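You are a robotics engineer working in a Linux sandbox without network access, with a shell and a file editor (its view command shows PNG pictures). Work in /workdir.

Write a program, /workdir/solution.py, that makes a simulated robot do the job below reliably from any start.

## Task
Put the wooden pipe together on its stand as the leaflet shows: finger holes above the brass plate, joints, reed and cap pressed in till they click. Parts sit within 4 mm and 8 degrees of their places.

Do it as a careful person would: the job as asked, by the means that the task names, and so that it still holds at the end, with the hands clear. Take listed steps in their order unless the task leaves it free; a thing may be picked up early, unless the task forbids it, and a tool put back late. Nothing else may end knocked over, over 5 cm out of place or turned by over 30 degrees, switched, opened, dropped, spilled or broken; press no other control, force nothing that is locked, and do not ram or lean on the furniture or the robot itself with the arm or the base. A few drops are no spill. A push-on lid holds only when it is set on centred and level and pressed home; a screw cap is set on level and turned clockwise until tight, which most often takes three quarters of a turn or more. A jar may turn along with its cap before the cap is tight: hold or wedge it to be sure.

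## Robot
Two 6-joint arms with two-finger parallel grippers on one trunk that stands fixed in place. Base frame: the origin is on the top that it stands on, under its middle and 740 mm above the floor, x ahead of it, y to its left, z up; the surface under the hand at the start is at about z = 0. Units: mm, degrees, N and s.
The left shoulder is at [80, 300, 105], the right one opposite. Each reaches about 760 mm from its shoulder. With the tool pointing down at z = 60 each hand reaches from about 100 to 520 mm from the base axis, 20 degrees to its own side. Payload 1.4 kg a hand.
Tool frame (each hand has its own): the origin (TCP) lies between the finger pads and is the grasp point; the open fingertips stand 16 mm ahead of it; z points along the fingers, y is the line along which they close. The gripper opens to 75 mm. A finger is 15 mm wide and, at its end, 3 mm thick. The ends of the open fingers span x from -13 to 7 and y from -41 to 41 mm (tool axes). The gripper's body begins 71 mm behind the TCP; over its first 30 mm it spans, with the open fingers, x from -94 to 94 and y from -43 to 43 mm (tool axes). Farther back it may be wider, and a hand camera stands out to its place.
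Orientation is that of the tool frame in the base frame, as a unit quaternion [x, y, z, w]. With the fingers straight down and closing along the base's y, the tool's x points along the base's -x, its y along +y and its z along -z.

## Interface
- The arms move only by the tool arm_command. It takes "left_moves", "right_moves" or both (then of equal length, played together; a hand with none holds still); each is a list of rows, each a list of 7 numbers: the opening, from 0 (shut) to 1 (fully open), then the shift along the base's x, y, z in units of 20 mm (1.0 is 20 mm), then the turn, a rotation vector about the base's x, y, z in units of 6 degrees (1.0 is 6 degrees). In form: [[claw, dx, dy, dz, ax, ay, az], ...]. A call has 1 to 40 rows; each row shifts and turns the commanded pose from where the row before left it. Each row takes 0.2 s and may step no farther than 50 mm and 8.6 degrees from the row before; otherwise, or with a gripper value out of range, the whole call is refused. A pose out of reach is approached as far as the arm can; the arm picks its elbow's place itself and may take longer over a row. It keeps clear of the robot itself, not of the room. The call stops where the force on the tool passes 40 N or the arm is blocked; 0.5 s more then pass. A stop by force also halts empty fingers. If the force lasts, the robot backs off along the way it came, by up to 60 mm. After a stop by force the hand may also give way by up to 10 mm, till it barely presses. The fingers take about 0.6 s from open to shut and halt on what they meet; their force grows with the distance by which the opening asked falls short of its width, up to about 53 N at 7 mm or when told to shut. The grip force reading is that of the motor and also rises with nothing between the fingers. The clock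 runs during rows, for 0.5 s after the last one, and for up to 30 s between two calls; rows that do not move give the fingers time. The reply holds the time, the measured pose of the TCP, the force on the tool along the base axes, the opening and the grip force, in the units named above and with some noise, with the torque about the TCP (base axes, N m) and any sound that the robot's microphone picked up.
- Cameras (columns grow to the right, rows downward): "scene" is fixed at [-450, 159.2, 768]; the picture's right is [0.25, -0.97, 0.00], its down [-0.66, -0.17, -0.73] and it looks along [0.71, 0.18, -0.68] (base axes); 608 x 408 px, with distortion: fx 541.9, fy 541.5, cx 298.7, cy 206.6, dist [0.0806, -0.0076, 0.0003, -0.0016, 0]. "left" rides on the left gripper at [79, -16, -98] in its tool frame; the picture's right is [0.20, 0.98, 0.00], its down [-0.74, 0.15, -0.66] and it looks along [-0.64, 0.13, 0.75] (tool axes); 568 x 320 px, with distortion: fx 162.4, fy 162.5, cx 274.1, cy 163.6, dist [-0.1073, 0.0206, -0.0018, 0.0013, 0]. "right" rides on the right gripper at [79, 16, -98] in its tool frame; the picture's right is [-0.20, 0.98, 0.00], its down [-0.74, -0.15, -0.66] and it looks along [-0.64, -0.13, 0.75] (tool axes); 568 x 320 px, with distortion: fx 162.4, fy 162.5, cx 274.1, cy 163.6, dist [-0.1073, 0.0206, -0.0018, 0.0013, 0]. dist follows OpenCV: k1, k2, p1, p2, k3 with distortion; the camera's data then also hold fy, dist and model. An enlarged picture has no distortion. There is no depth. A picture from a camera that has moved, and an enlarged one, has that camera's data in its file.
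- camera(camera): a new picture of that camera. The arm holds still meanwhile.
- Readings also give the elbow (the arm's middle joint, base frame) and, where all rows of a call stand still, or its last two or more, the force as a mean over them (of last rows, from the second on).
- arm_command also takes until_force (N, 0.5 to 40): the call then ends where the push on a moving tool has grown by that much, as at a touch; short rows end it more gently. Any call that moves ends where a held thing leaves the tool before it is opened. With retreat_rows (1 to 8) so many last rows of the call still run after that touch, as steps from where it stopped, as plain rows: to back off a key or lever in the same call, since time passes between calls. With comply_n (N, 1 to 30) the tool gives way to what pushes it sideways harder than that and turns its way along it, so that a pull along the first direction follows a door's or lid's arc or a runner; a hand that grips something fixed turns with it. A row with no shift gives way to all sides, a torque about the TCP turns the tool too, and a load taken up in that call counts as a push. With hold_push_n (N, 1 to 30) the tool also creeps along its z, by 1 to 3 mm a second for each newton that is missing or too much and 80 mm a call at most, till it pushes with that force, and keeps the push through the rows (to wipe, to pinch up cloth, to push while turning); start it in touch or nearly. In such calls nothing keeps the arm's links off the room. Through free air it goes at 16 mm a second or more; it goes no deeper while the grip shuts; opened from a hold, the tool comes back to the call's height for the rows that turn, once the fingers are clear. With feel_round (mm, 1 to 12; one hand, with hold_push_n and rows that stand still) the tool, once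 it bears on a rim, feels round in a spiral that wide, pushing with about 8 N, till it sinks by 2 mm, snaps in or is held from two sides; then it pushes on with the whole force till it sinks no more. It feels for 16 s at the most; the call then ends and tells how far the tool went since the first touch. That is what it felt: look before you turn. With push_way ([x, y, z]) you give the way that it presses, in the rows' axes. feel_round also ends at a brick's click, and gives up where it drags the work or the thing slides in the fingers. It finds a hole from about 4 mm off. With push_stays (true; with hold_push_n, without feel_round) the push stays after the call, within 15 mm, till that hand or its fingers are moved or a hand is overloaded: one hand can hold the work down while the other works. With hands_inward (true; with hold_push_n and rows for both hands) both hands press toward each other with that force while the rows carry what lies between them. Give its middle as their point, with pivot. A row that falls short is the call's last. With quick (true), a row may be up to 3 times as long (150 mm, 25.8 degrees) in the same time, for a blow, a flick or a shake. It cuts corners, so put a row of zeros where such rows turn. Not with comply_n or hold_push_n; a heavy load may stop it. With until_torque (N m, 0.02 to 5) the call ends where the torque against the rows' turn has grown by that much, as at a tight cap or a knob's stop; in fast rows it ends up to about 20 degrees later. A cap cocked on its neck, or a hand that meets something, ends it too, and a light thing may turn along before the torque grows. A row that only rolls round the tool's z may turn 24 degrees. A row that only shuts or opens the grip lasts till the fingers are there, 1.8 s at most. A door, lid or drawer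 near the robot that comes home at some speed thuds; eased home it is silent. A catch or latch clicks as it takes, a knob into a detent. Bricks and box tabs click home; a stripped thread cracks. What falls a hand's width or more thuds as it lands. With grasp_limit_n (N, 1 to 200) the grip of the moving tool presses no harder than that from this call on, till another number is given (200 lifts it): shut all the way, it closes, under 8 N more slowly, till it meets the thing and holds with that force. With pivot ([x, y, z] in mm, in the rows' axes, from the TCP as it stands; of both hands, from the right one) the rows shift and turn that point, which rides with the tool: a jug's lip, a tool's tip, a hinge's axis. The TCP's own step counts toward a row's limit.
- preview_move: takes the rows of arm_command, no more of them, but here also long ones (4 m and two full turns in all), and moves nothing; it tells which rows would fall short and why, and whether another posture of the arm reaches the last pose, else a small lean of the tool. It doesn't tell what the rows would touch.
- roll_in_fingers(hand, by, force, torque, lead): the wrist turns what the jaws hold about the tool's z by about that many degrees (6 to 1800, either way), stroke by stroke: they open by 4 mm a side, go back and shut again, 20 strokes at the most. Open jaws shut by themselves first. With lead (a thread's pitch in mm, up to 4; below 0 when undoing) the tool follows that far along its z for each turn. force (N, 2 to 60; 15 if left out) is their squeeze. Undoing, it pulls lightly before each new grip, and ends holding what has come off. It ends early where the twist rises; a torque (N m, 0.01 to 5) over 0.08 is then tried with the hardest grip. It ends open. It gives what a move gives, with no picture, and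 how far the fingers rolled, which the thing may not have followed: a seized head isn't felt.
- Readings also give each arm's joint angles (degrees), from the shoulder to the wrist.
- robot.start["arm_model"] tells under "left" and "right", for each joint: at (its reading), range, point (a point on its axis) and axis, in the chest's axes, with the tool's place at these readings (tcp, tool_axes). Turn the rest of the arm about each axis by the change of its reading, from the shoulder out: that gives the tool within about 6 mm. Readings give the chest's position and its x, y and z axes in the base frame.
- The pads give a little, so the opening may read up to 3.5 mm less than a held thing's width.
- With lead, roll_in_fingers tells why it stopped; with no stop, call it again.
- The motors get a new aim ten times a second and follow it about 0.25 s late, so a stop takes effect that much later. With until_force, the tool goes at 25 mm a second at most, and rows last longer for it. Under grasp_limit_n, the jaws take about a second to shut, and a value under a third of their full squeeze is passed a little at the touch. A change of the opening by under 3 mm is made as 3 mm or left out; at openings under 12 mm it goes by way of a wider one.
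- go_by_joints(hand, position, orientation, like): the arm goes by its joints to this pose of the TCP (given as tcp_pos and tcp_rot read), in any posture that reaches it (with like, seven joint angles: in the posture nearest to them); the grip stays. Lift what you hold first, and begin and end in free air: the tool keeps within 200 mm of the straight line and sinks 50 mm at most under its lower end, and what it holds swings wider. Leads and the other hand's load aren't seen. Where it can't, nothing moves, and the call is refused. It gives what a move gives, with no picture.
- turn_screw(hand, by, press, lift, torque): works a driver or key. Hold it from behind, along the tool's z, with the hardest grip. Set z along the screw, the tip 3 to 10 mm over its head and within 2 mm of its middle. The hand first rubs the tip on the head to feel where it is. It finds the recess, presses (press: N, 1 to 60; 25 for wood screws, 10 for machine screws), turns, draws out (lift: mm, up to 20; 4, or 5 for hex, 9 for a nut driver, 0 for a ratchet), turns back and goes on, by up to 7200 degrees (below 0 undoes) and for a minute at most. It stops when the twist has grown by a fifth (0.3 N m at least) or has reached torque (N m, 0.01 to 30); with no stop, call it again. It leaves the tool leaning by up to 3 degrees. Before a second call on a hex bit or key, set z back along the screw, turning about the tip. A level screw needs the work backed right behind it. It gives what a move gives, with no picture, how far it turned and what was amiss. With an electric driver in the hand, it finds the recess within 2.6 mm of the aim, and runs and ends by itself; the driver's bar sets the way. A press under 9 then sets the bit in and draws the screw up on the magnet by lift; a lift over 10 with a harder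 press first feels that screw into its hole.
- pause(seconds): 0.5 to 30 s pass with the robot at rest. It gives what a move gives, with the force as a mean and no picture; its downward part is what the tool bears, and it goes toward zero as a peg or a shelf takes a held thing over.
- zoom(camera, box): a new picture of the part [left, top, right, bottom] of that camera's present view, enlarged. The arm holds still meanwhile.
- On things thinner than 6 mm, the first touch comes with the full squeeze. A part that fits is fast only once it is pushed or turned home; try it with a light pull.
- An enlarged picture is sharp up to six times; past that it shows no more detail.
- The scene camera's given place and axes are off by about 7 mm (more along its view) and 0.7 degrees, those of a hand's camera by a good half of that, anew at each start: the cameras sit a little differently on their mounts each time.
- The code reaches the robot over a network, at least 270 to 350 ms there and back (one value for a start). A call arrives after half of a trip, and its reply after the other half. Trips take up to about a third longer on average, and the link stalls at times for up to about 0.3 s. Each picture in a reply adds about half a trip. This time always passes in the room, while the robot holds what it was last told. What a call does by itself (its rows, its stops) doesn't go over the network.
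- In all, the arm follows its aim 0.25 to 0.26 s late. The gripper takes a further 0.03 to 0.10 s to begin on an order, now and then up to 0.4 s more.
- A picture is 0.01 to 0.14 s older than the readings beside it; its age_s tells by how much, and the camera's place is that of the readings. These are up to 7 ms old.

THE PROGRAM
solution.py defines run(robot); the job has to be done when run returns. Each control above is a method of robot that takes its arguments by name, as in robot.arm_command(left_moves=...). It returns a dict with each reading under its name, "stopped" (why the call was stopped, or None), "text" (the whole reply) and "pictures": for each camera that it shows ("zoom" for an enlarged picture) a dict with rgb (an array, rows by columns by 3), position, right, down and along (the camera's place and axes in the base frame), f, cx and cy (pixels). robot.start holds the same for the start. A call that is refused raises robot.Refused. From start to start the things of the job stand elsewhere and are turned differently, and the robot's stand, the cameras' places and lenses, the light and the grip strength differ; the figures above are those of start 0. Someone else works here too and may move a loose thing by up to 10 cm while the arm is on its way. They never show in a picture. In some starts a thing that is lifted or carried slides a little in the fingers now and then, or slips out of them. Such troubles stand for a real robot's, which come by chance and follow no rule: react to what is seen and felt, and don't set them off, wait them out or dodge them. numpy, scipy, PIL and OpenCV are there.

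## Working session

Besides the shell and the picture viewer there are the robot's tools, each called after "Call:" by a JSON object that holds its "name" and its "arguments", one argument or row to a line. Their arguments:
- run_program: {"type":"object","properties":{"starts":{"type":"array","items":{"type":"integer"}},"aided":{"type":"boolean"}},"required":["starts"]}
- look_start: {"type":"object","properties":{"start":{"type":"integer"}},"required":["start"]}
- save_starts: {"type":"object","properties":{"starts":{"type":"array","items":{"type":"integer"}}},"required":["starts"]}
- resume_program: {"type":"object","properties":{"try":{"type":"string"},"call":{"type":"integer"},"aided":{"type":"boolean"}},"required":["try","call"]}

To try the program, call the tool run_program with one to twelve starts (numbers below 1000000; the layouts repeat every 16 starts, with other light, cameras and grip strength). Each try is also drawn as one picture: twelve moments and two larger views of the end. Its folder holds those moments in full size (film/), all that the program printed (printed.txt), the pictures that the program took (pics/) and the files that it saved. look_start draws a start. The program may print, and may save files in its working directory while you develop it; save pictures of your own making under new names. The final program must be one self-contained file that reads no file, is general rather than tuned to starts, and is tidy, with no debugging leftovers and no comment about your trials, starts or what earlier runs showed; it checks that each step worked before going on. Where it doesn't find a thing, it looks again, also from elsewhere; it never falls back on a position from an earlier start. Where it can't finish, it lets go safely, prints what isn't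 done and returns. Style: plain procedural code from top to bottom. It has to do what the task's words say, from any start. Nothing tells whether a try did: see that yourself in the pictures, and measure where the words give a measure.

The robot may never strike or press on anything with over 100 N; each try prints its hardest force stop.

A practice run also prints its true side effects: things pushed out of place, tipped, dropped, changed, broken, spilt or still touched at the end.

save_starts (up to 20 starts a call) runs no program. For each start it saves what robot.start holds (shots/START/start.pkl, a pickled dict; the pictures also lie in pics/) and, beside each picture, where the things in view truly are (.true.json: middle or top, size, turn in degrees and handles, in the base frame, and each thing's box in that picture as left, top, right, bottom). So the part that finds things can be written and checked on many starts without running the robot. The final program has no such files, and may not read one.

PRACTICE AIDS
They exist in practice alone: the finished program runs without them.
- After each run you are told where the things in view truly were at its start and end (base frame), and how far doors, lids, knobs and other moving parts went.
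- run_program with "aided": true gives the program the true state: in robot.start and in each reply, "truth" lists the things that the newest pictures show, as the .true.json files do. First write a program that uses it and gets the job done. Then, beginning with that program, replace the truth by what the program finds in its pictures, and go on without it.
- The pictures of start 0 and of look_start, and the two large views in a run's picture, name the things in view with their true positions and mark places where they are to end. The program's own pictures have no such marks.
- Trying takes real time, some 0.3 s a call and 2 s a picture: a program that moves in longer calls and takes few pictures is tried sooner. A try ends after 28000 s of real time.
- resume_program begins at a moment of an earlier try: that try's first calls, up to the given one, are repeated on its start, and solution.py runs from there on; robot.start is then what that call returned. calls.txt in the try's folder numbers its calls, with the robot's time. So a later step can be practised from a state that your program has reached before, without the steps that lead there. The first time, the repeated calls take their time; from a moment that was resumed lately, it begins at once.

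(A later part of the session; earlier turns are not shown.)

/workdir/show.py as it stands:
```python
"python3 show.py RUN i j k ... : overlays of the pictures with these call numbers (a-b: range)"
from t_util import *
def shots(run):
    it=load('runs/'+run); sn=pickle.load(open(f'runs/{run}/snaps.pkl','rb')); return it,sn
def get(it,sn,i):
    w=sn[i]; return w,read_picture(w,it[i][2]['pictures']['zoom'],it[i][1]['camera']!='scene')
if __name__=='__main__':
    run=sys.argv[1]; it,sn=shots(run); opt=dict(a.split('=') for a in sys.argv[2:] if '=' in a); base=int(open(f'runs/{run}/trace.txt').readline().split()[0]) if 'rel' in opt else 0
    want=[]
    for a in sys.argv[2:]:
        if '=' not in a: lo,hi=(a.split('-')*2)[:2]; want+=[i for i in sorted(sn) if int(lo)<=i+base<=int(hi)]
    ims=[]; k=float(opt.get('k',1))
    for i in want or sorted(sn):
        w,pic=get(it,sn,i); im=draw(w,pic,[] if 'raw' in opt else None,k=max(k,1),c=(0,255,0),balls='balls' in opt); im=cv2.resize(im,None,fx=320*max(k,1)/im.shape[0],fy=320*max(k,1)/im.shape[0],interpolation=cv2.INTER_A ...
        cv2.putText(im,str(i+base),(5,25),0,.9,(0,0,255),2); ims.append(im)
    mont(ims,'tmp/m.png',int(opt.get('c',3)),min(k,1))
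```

```bash
cd /workdir && awk '$1>=322 && $1<=392' runs/013_start6/trace.txt | grep -v -E "go_look|locate|inspect|^ *[0-9]+ +[0-9.]+ +-> True" | cut -c1-150; echo; awk '$1>=346 && $1<=411' runs/013_start3/trace.txt | grep -E "press|bear|eased|on pipe|snap|gripped" | cut -c1-150
```

```text
 322  507.3     recheck thick joint hand 1.32 1.38 220 surprise 2.74 [-0.6  0.4  0.4 -0.3 -0.0 -0.0]
 322  507.3     holes thick joint 268 0.04 0.20 2
 322  507.3   on pipe thick joint [-0.3 -1.2  0.3] tilt 2.00
 322  507.3 CHECKPOINT 322 fit_part
 322  507.3 fit_part(narrow ferrule)
 322  507.3   fetch(narrow ferrule)
 324  512.0           travel([-23.6  -9.3 127.9  62.1  -2.1   7.5]) -> True
 325  512.0         recheck narrow ferrule hand 1.59 1.60 267 surprise 1.25 [-0.2 -0.2  0.0 -0.1  0.0 -0.0]
 327  515.2           travel([-69.4 -10.2 132.3  56.9  -0.4 -25.4]) -> True
 328  515.2         recheck narrow ferrule hand 1.56 1.55 267 surprise 1.77 [ 0.2 -0.0  0.1 -0.0  0.0 -0.0]
 328  515.2     plan narrow ferrule -2.30 pick -1.70 put -0.60 spin 210 az 230 tilt 30.00 roll 0 h 8 feasible 166 128
 328  515.2     bring(narrow ferrule,<ns>)
 328  515.2       take(narrow ferrule,T[ 4.2  2.4 18.5])
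 331  522.0         travel([ -77.6  -27.5  140.8   78.4  -28.6 -109.6]) -> True
 332  522.0         recheck narrow ferrule hand 1.58 1.58 444 surprise 5.77 [ 0.1  0.3  0.1  0.1 -0.1 -0.0]
 333  522.0         recheck narrow ferrule scene 1.46 1.46 170 surprise 1.25 [ 0.0 -0.1 -0.0 -0.0 -0.0  0.0]
 337  529.6        -> False
 339  535.0           travel([-43.4 -27.6 140.7  49.2  -2.3  12.1]) -> True
 340  535.0         recheck narrow ferrule hand 1.63 1.63 274 surprise 1.10 [ 0.0  0.0 -0.1 -0.0  0.0  0.0]
 342  538.4           travel([-53.7 -24.1 138.7  52.2  -4.0 -32.2]) -> True
 343  538.4         recheck narrow ferrule hand 1.53 1.52 310 surprise 1.09 [ 0.0 -0.1 -0.0 -0.0  0.0 -0.0]
 343  538.4     plan narrow ferrule -2.31 pick -1.70 put -0.60 spin 210 az 230 tilt 30.00 roll 0 h 8 feasible 166 128
 343  538.4     bring(narrow ferrule,<ns>)
 343  538.4       take(narrow ferrule,T[ 4.2  2.4 18.5])
 346  543.8         travel([ -77.6  -27.5  140.9   78.4  -28.7 -109.6]) -> True
 347  543.8         recheck narrow ferrule hand 1.59 1.59 444 surprise 3.05 [ 0.1  0.1  0.1  0.1 -0.0 -0.0]
 348  543.8         recheck narrow ferrule scene 1.51 1.50 196 surprise 0.65 [ 0.0 -0.1 -0.0 -0.0  0.0 -0.0]
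 352  551.2        -> False
 354  555.8           travel([-47.2 -22.9 138.1  49.7 -15.0   4.1]) -> True
 355  555.8         recheck narrow ferrule hand 1.57 1.58 262 surprise 1.21 [ 0.1  0.0 -0.0 -0.0  0.0  0.0]
 357  559.8           travel([-62.6 -20.8 140.2  50.6 -12.0 -35.5]) -> True
 358  559.8         recheck narrow ferrule hand 1.64 1.64 320 surprise 0.99 [ 0.0 -0.0 -0.0 -0.0 -0.0  0.0]
 358  559.8     plan narrow ferrule -2.32 pick -1.71 put -0.60 spin 210 az 230 tilt 30.00 roll 0 h 8 feasible 166 128
 358  559.8     bring(narrow ferrule,<ns>)
 358  559.8       take(narrow ferrule,T[ 4.2  2.4 18.5])
 361  565.4         travel([ -77.7  -27.5  140.9   78.5  -28.7 -109.7]) -> True
 362  565.4         recheck narrow ferrule hand 1.60 1.60 444 surprise 3.65 [ 0.0  0.1  0.0  0.0 -0.0 -0.0]
 363  565.4         recheck narrow ferrule scene 1.45 1.46 180 surprise 0.67 [ 0.0 -0.0 -0.0 -0.0 -0.0  0.0]
 367  573.1        -> False
 369  579.9           travel([-62.8 -28.8 141.7  57.9  -4.3  23.7]) -> True
 370  579.9         recheck narrow ferrule hand 1.51 1.51 355 surprise 0.97 [ 0.0 -0.0 -0.0 -0.0  0.0  0.0]
 372  584.6           travel([-63.3 -18.7 135.1  59.3   4.4 -33.3]) -> True
 373  584.6         recheck narrow ferrule hand 1.62 1.61 315 surprise 0.57 [ 0.0 -0.0 -0.0 -0.0  0.0 -0.0]
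 373  584.6     plan narrow ferrule -2.31 pick -1.71 put -0.60 spin 210 az 230 tilt 30.00 roll 0 h 8 feasible 166 128
 373  584.6     bring(narrow ferrule,<ns>)
 373  584.6       take(narrow ferrule,T[ 4.2  2.4 18.5])
 377  586.6         travel([ -77.7  -27.5  140.9   78.5  -28.7 -109.7]) -> False
 377  586.6        -> False
 379  590.5           travel([-44.3 -16.4 134.0  64.0   5.0  21.7]) -> True
 380  590.5         recheck narrow ferrule hand 1.57 1.57 364 surprise 0.79 [-0.0 -0.0  0.0 -0.0  0.0  0.0]
 382  595.2           travel([-53.5 -19.4 135.3  58.4   5.7 -30.1]) -> True
 383  595.2         recheck narrow ferrule hand 1.58 1.57 336 surprise 0.52 [ 0.0  0.0 -0.0 -0.0  0.0 -0.0]
 383  595.2     plan narrow ferrule -2.31 pick -1.70 put -0.61 spin 60 az 230 tilt 30.00 roll 0 h 8 feasible 166 128
 383  595.2     bring(narrow ferrule,<ns>)
 383  595.2       take(narrow ferrule,T[-2.4 -4.2 18.5])
 386  603.4         travel([-15.0 -28.5 141.7  78.2  28.5 107.6]) -> True
 387  603.4         recheck narrow ferrule hand 1.61 1.61 443 surprise 9.50 [-0.0  0.0  0.0 -0.0  0.0  0.0]
 388  603.4         recheck narrow ferrule scene 1.54 1.54 236 surprise 0.34 [ 0.0 -0.0 -0.0 -0.0 -0.0  0.0]
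 391  609.7         gripped 27.40 [-0.6  0.2 -0.1 -0.1 -0.1 -0.1]

 346  590.2   CHECKPOINT 346 press
 346  590.2   press(thick joint)
 346  590.2     press -1.41 az 230 tilt 37.50
 355  604.8       gripped 26.60 [ 0.7  0.2 -0.4  0.1  0.1 -0.2]
 357  607.5     bear 2.50 [ 0.1 -0.1 -0.4  0.1  0.2  0.0] F [-0.1  1.5  1.7] w 26.60 True
 358  608.7     bear 5.00 [-0.6  0.7 -0.9  0.1  0.1  0.1] F [ 1.1 -2.0  4.9] w 26.60 True
 359  610.1     bear 7.50 [-0.9  0.3 -2.2  0.2  0.6  0.1] F [-0.2 -0.8  4.1] w 26.60 True
 360  611.4     bear 10.00 [-1.2  0.8 -3.8  0.2  0.6  0.0] F [-0.7  0.0  8.9] w 26.60 True
 361  612.6     bear 12.50 [-1.9  0.5 -6.7  0.2  0.7  0.0] F [-0.9  0.2 11.3] w 26.20 True
 362  614.0     TEXT heard: snap
 362  614.0     bear 15.00 [-3.1 -0.0 -9.9  0.3  0.7 -0.2] F [-1.0 -0.7 16.1] w 26.20 True
 363  617.2     eased [ 1.1  1.5 -6.6 -0.5  0.4  0.2] F [-2.1 -1.2  4.4]
 371  629.6   on pipe thick joint [-0.1 -0.4  2.6] tilt 0.46
 374  635.9   CHECKPOINT 374 press
 374  635.9   press(thick joint)
 374  635.9     press -1.36 az 230 tilt 37.50
 383  650.9       gripped 26.60 [ 0.5 -0.2  0.0  0.0 -0.2 -0.1]
 391  663.0   on pipe thick joint [ 0.7 -0.4  2.6] tilt 0.49
 394  669.2   CHECKPOINT 394 press
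 394  669.2   press(thick joint)
 394  669.2     press -1.36 az 230 tilt 37.50
 403  683.7       gripped 26.60 [ 0.3 -0.3 -0.7 -0.2 -0.0  0.3]
 411  696.7   on pipe thick joint [ 0.7 -0.5  2.2] tilt 0.68
```

```bash
cd /workdir && for s in 0 1 2 3 4 5 6 7 9 10 11; do echo -n "$s: "; grep "on pipe" runs/013_start$s/trace.txt | sed -E 's/.*on pipe (..)[a-z ]* \[ *([-0-9.]+) +([-0-9.]+) +([-0-9.]+)\] tilt ([0-9.]+)/\1 \4/' | tr '\n' ' '; echo; done; export OMP_NUM_THREADS=1; awk '$1>=363 && $1<=372' runs/013_start3/trace.txt | cut -c1-150; python3 show.py 013_start3 366-372 c=2 k=1.5
```

```text
0: be -0.0 wi -0.6 th 5.0 th 0.2 na -0.1 sl 5.7 sl 0.5 re 1.3 re 0.6 ca -1.3 ca -2.7 
1: be -2.0 wi 0.2 th 11.3 th 0.2 
2: be -0.6 wi -0.4 th 10.7 th 0.4 na -0.1 sl 10.9 sl 0.4 re 0.5 
3: be -0.3 wi -0.4 th 7.5 th 2.6 th 2.6 th 2.2 na -0.3 sl 9.0 sl 1.5 re -0.3 ca 0.8 
4: be -0.1 wi -0.5 th 5.1 th 0.5 na -0.4 sl 2.5 sl 0.9 re 1.3 re 0.3 re 0.3 re 0.2 re -0.5 re -0.9 ca -0.6 
5: be 0.1 wi -0.5 th 11.1 th 0.2 na -0.1 sl 7.7 sl 0.4 re -0.3 ca 0.5 
6: be -0.3 wi -0.4 th 6.8 th 0.3 na -0.1 sl 11.2 sl 0.6 re -0.3 ca -1.2 
7: be 0.2 wi -0.0 th 9.3 th 0.3 na 0.0 sl 11.1 sl 0.3 re -0.2 ca -0.4 
9: be -0.2 wi -0.1 th 8.0 th 0.8 na -0.4 sl 10.9 sl 3.5 sl 3.8 sl 1.4 re 0.6 
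10: be -0.2 wi -0.4 th 10.5 th -0.0 na -0.3 sl 10.3 sl 1.5 re 0.7 re 0.6 ca -0.4 
11: be -1.7 wi -0.1 th 5.7 th 1.6 na -0.2 sl 8.1 sl -0.2 re 1.0 re -0.5 re -1.1 re 0.5 re -0.4 ca 0.8 
 363  617.2     eased [ 1.1  1.5 -6.6 -0.5  0.4  0.2] F [-2.1 -1.2  4.4]
 363  617.2     leave_on_pipe(thick joint)
 365  622.1   inspect(thick joint,20)
 367  625.3       travel([ 19.0 -27.7 118.9  56.0  24.9  27.4]) -> True
 367  625.3     go_look([ 275.1 -355.2  123.8],184.53,fn) -> True
 368  625.3     recheck thick joint hand 1.42 1.42 209 surprise 0.62 [-0.8 -1.8  0.1  0.1 -0.3 -0.0]
 368  625.3     holes thick joint 127 0.03 0.74 3
 370  629.6       travel([-51.7 -23.4 114.3  63.3 -31.8 -47.8]) -> True
 370  629.6     go_look([ 274.0 -357.1  123.9],184.53,fn) -> True
 371  629.6     recheck thick joint hand 1.35 1.33 210 surprise 2.74 [-0.5  0.6  0.8 -0.6 -0.2  0.0]
 371  629.6     holes thick joint 138 0.06 0.53 3
 371  629.6    -> True
 371  629.6   on pipe thick joint [-0.1 -0.4  2.6] tilt 0.46
 371  629.6   CHECKPOINT 371 face
 371  629.6   face(thick joint)
 371  629.6     measure_facing(thick joint)
```

View /workdir/tmp/m.png

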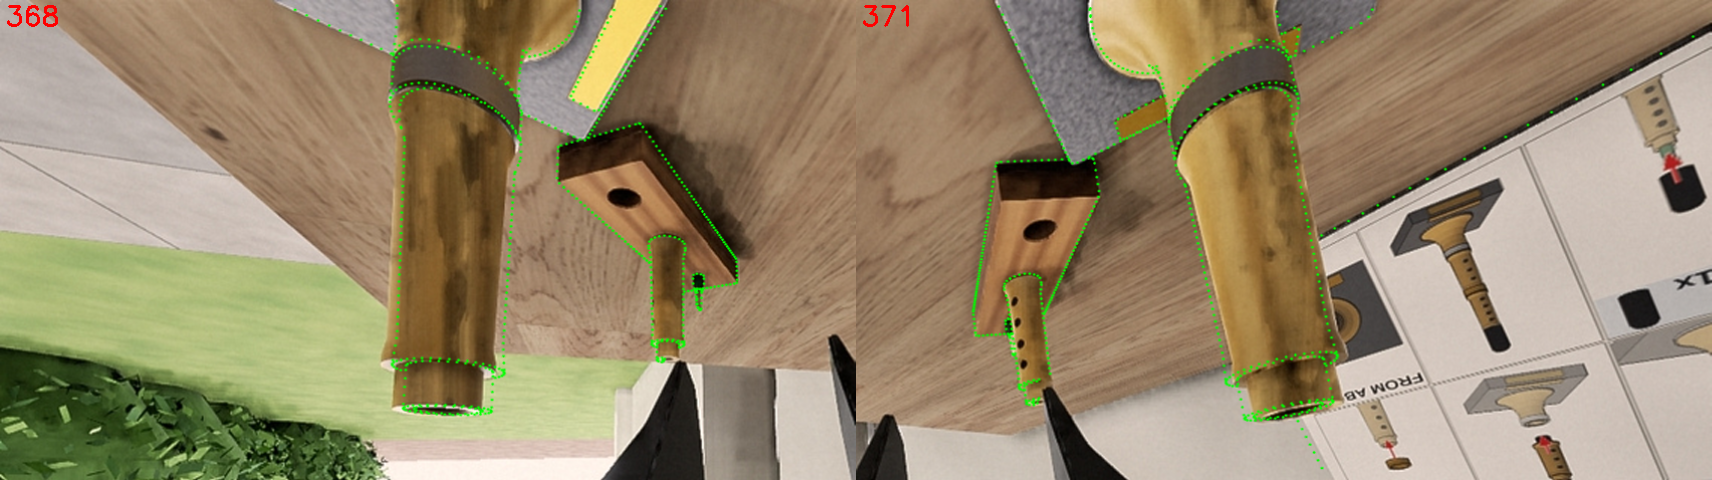

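```bash
cd /workdir && grep -E "observe|calibrate|search" runs/013_start8/trace.txt | head -16 | cut -c1-140; for s in 0 1 2 3 4 5 6 7 9 10 11; do awk '/calibrate/{f=1;next} /search/{f=0} f&&/observe/{printf "%s", ($0~/stand/)?"S":"-"} END{print ""}' runs/013_start$s/trace.txt; done | tr '\n' ' '; awk '$1>=47 && $1<=112' runs/013_start6/trace.txt | grep -E "seek|search|observe|inspect" | cut -c1-130 | head -50
```

```text
   3    7.5   search([leaflet,stand],[ 307.5 -273.7    0.0],250,20)
   3    7.5   calibrate(8)
   6   12.0     observe(<pic>) -> [leaflet,rack,stand]
   9   20.0     observe(<pic>) -> [rack]
  12   25.9     observe(<pic>) -> [leaflet,rack]
  15   31.8     observe(<pic>) -> [leaflet,rack]
  18   36.8     observe(<pic>) -> [leaflet,stand]
  21   43.7     observe(<pic>) -> [leaflet,wide ferrule]
  24   47.1     observe(<pic>) -> [leaflet,wide ferrule]
  27   50.3     observe(<pic>) -> [leaflet]
  27   50.3   search({..},[ 307.5 -273.7    0.0],300,20)
  30   56.0     observe(<pic>) -> [leaflet,stand]
  33   64.0     observe(<pic>) -> [rack]
  36   68.3     observe(<pic>) -> [leaflet,narrow ferrule]
  39   73.5     observe(<pic>) -> []
  42   80.5     observe(<pic>) -> [leaflet]
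SSSSSSSS SSSSSSSS SSSSSSSS SS-SS--- S-SSSSSS SSSSSSSS SSSSSSSS SSSSSSSS SSSSSSSS SSSSSSSS SSSSSSSS   48   88.2     observe(<pic>) -> [leaflet,stand]
  48   88.2     seek wide ferrule 0.33 0.23 0.04 0.09 0.86 T[ 707.0 -292.5    0.0]
  51   96.9     observe(<pic>) -> []
  51   96.9     seek wide ferrule 0.74 0.31 0.17 0.36 1.00 T[ 57.2 200.9   0.0]
  51   96.9     seek narrow ferrule 0.76 0.30 0.23 0.32 1.00 T[274.7 -49.8   0.0]
  54  102.7     observe(<pic>) -> [leaflet]
  54  102.7     seek wide ferrule 0.34 0.18 0.05 0.15 0.80 T[318.0  73.5   0.0]
  57  106.2     observe(<pic>) -> [leaflet,stand,bell]
  57  106.2     seek thick joint 0.29 0.14 0.04 0.15 0.83 T[ 375.0 -172.6   15.9]
  57  106.2     seek narrow ferrule 0.49 0.27 0.07 0.21 0.93 T[355.1 -90.2   0.0]
  60  115.4     observe(<pic>) -> []
  60  115.4     seek thick joint 0.69 0.35 0.23 0.16 1.00 T[ -44.9 -900.5   15.9]
  60  115.4     seek wide ferrule 0.60 0.16 0.13 0.45 1.00 T[  89.8 -385.1    0.0]
  60  115.4     seek narrow ferrule 1.84 0.78 0.65 0.59 0.88 T[ 148.5 -398.2    0.0]
  63  123.9     observe(<pic>) -> [leaflet,stand,bell,cap]
  63  123.9     seek thick joint 0.53 0.27 0.07 0.27 1.00 T[ 401.1 -101.9   15.9]
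  63  123.9     seek wide ferrule 0.39 0.25 0.08 0.09 1.00 T[ 319.8 -182.9    0.0]
  66  129.2     observe(<pic>) -> [rack,slim joint]
  66  129.2     seek wide ferrule 0.74 0.34 0.19 0.30 0.89 T[ 390.6 -725.8    0.0]
  69  134.7     observe(<pic>) -> [stand,bell,cap,narrow ferrule]
  69  134.7     seek thick joint 1.40 0.76 0.53 0.16 1.00 T[249.9 -41.1  15.9]
  69  134.7     seek wide ferrule 0.45 0.13 0.06 0.37 0.92 T[ 187.8 -530.9    0.0]
  72  139.9     observe(<pic>) -> [leaflet,stand]
  72  139.9     seek wide ferrule 0.53 0.26 0.16 0.16 1.00 T[ 496.3 -175.2    0.0]
  75  144.0     observe(<pic>) -> [leaflet,stand]
  78  147.6     observe(<pic>) -> [leaflet]
  78  147.6     seek wide ferrule 0.35 0.19 0.10 0.09 1.00 T[401.1  97.5   0.0]
  81  152.7     observe(<pic>) -> [leaflet,stand]
  81  152.7     seek wide ferrule 0.45 0.26 0.18 0.02 1.00 T[ 526.3 -212.7    0.0]
  84  157.6     observe(<pic>) -> [rack,slim joint,reed]
  84  157.6     seek wide ferrule 0.44 0.15 0.08 0.30 0.97 T[ 256.2 -596.6    0.0]
  87  164.1     observe(<pic>) -> [leaflet,stand]
  87  164.1   search({..},[ 389.0 -328.1    0.0],300,20)
  90  169.8     observe(<pic>) -> [leaflet,stand,bell,cap]
  90  169.8     seek wide ferrule 1.84 0.85 0.65 0.49 1.00 T[ 146.0 -197.3    0.0]
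  93  179.2     observe(<pic>) -> [rack,slim joint,reed]
  96  182.7     observe(<pic>) -> [rack,slim joint,narrow ferrule]
  99  187.0     observe(<pic>) -> [leaflet,rack,stand,reed]
 102  190.6     observe(<pic>) -> [rack,stand,bell]
 105  197.5     observe(<pic>) -> [leaflet]
 105  197.5     seek thick joint 1.71 0.79 0.59 0.48 1.00 T[249.8 -42.1  15.9]
 105  197.5   inspect(wide ferrule)
 111  205.5   inspect(thick joint)
```

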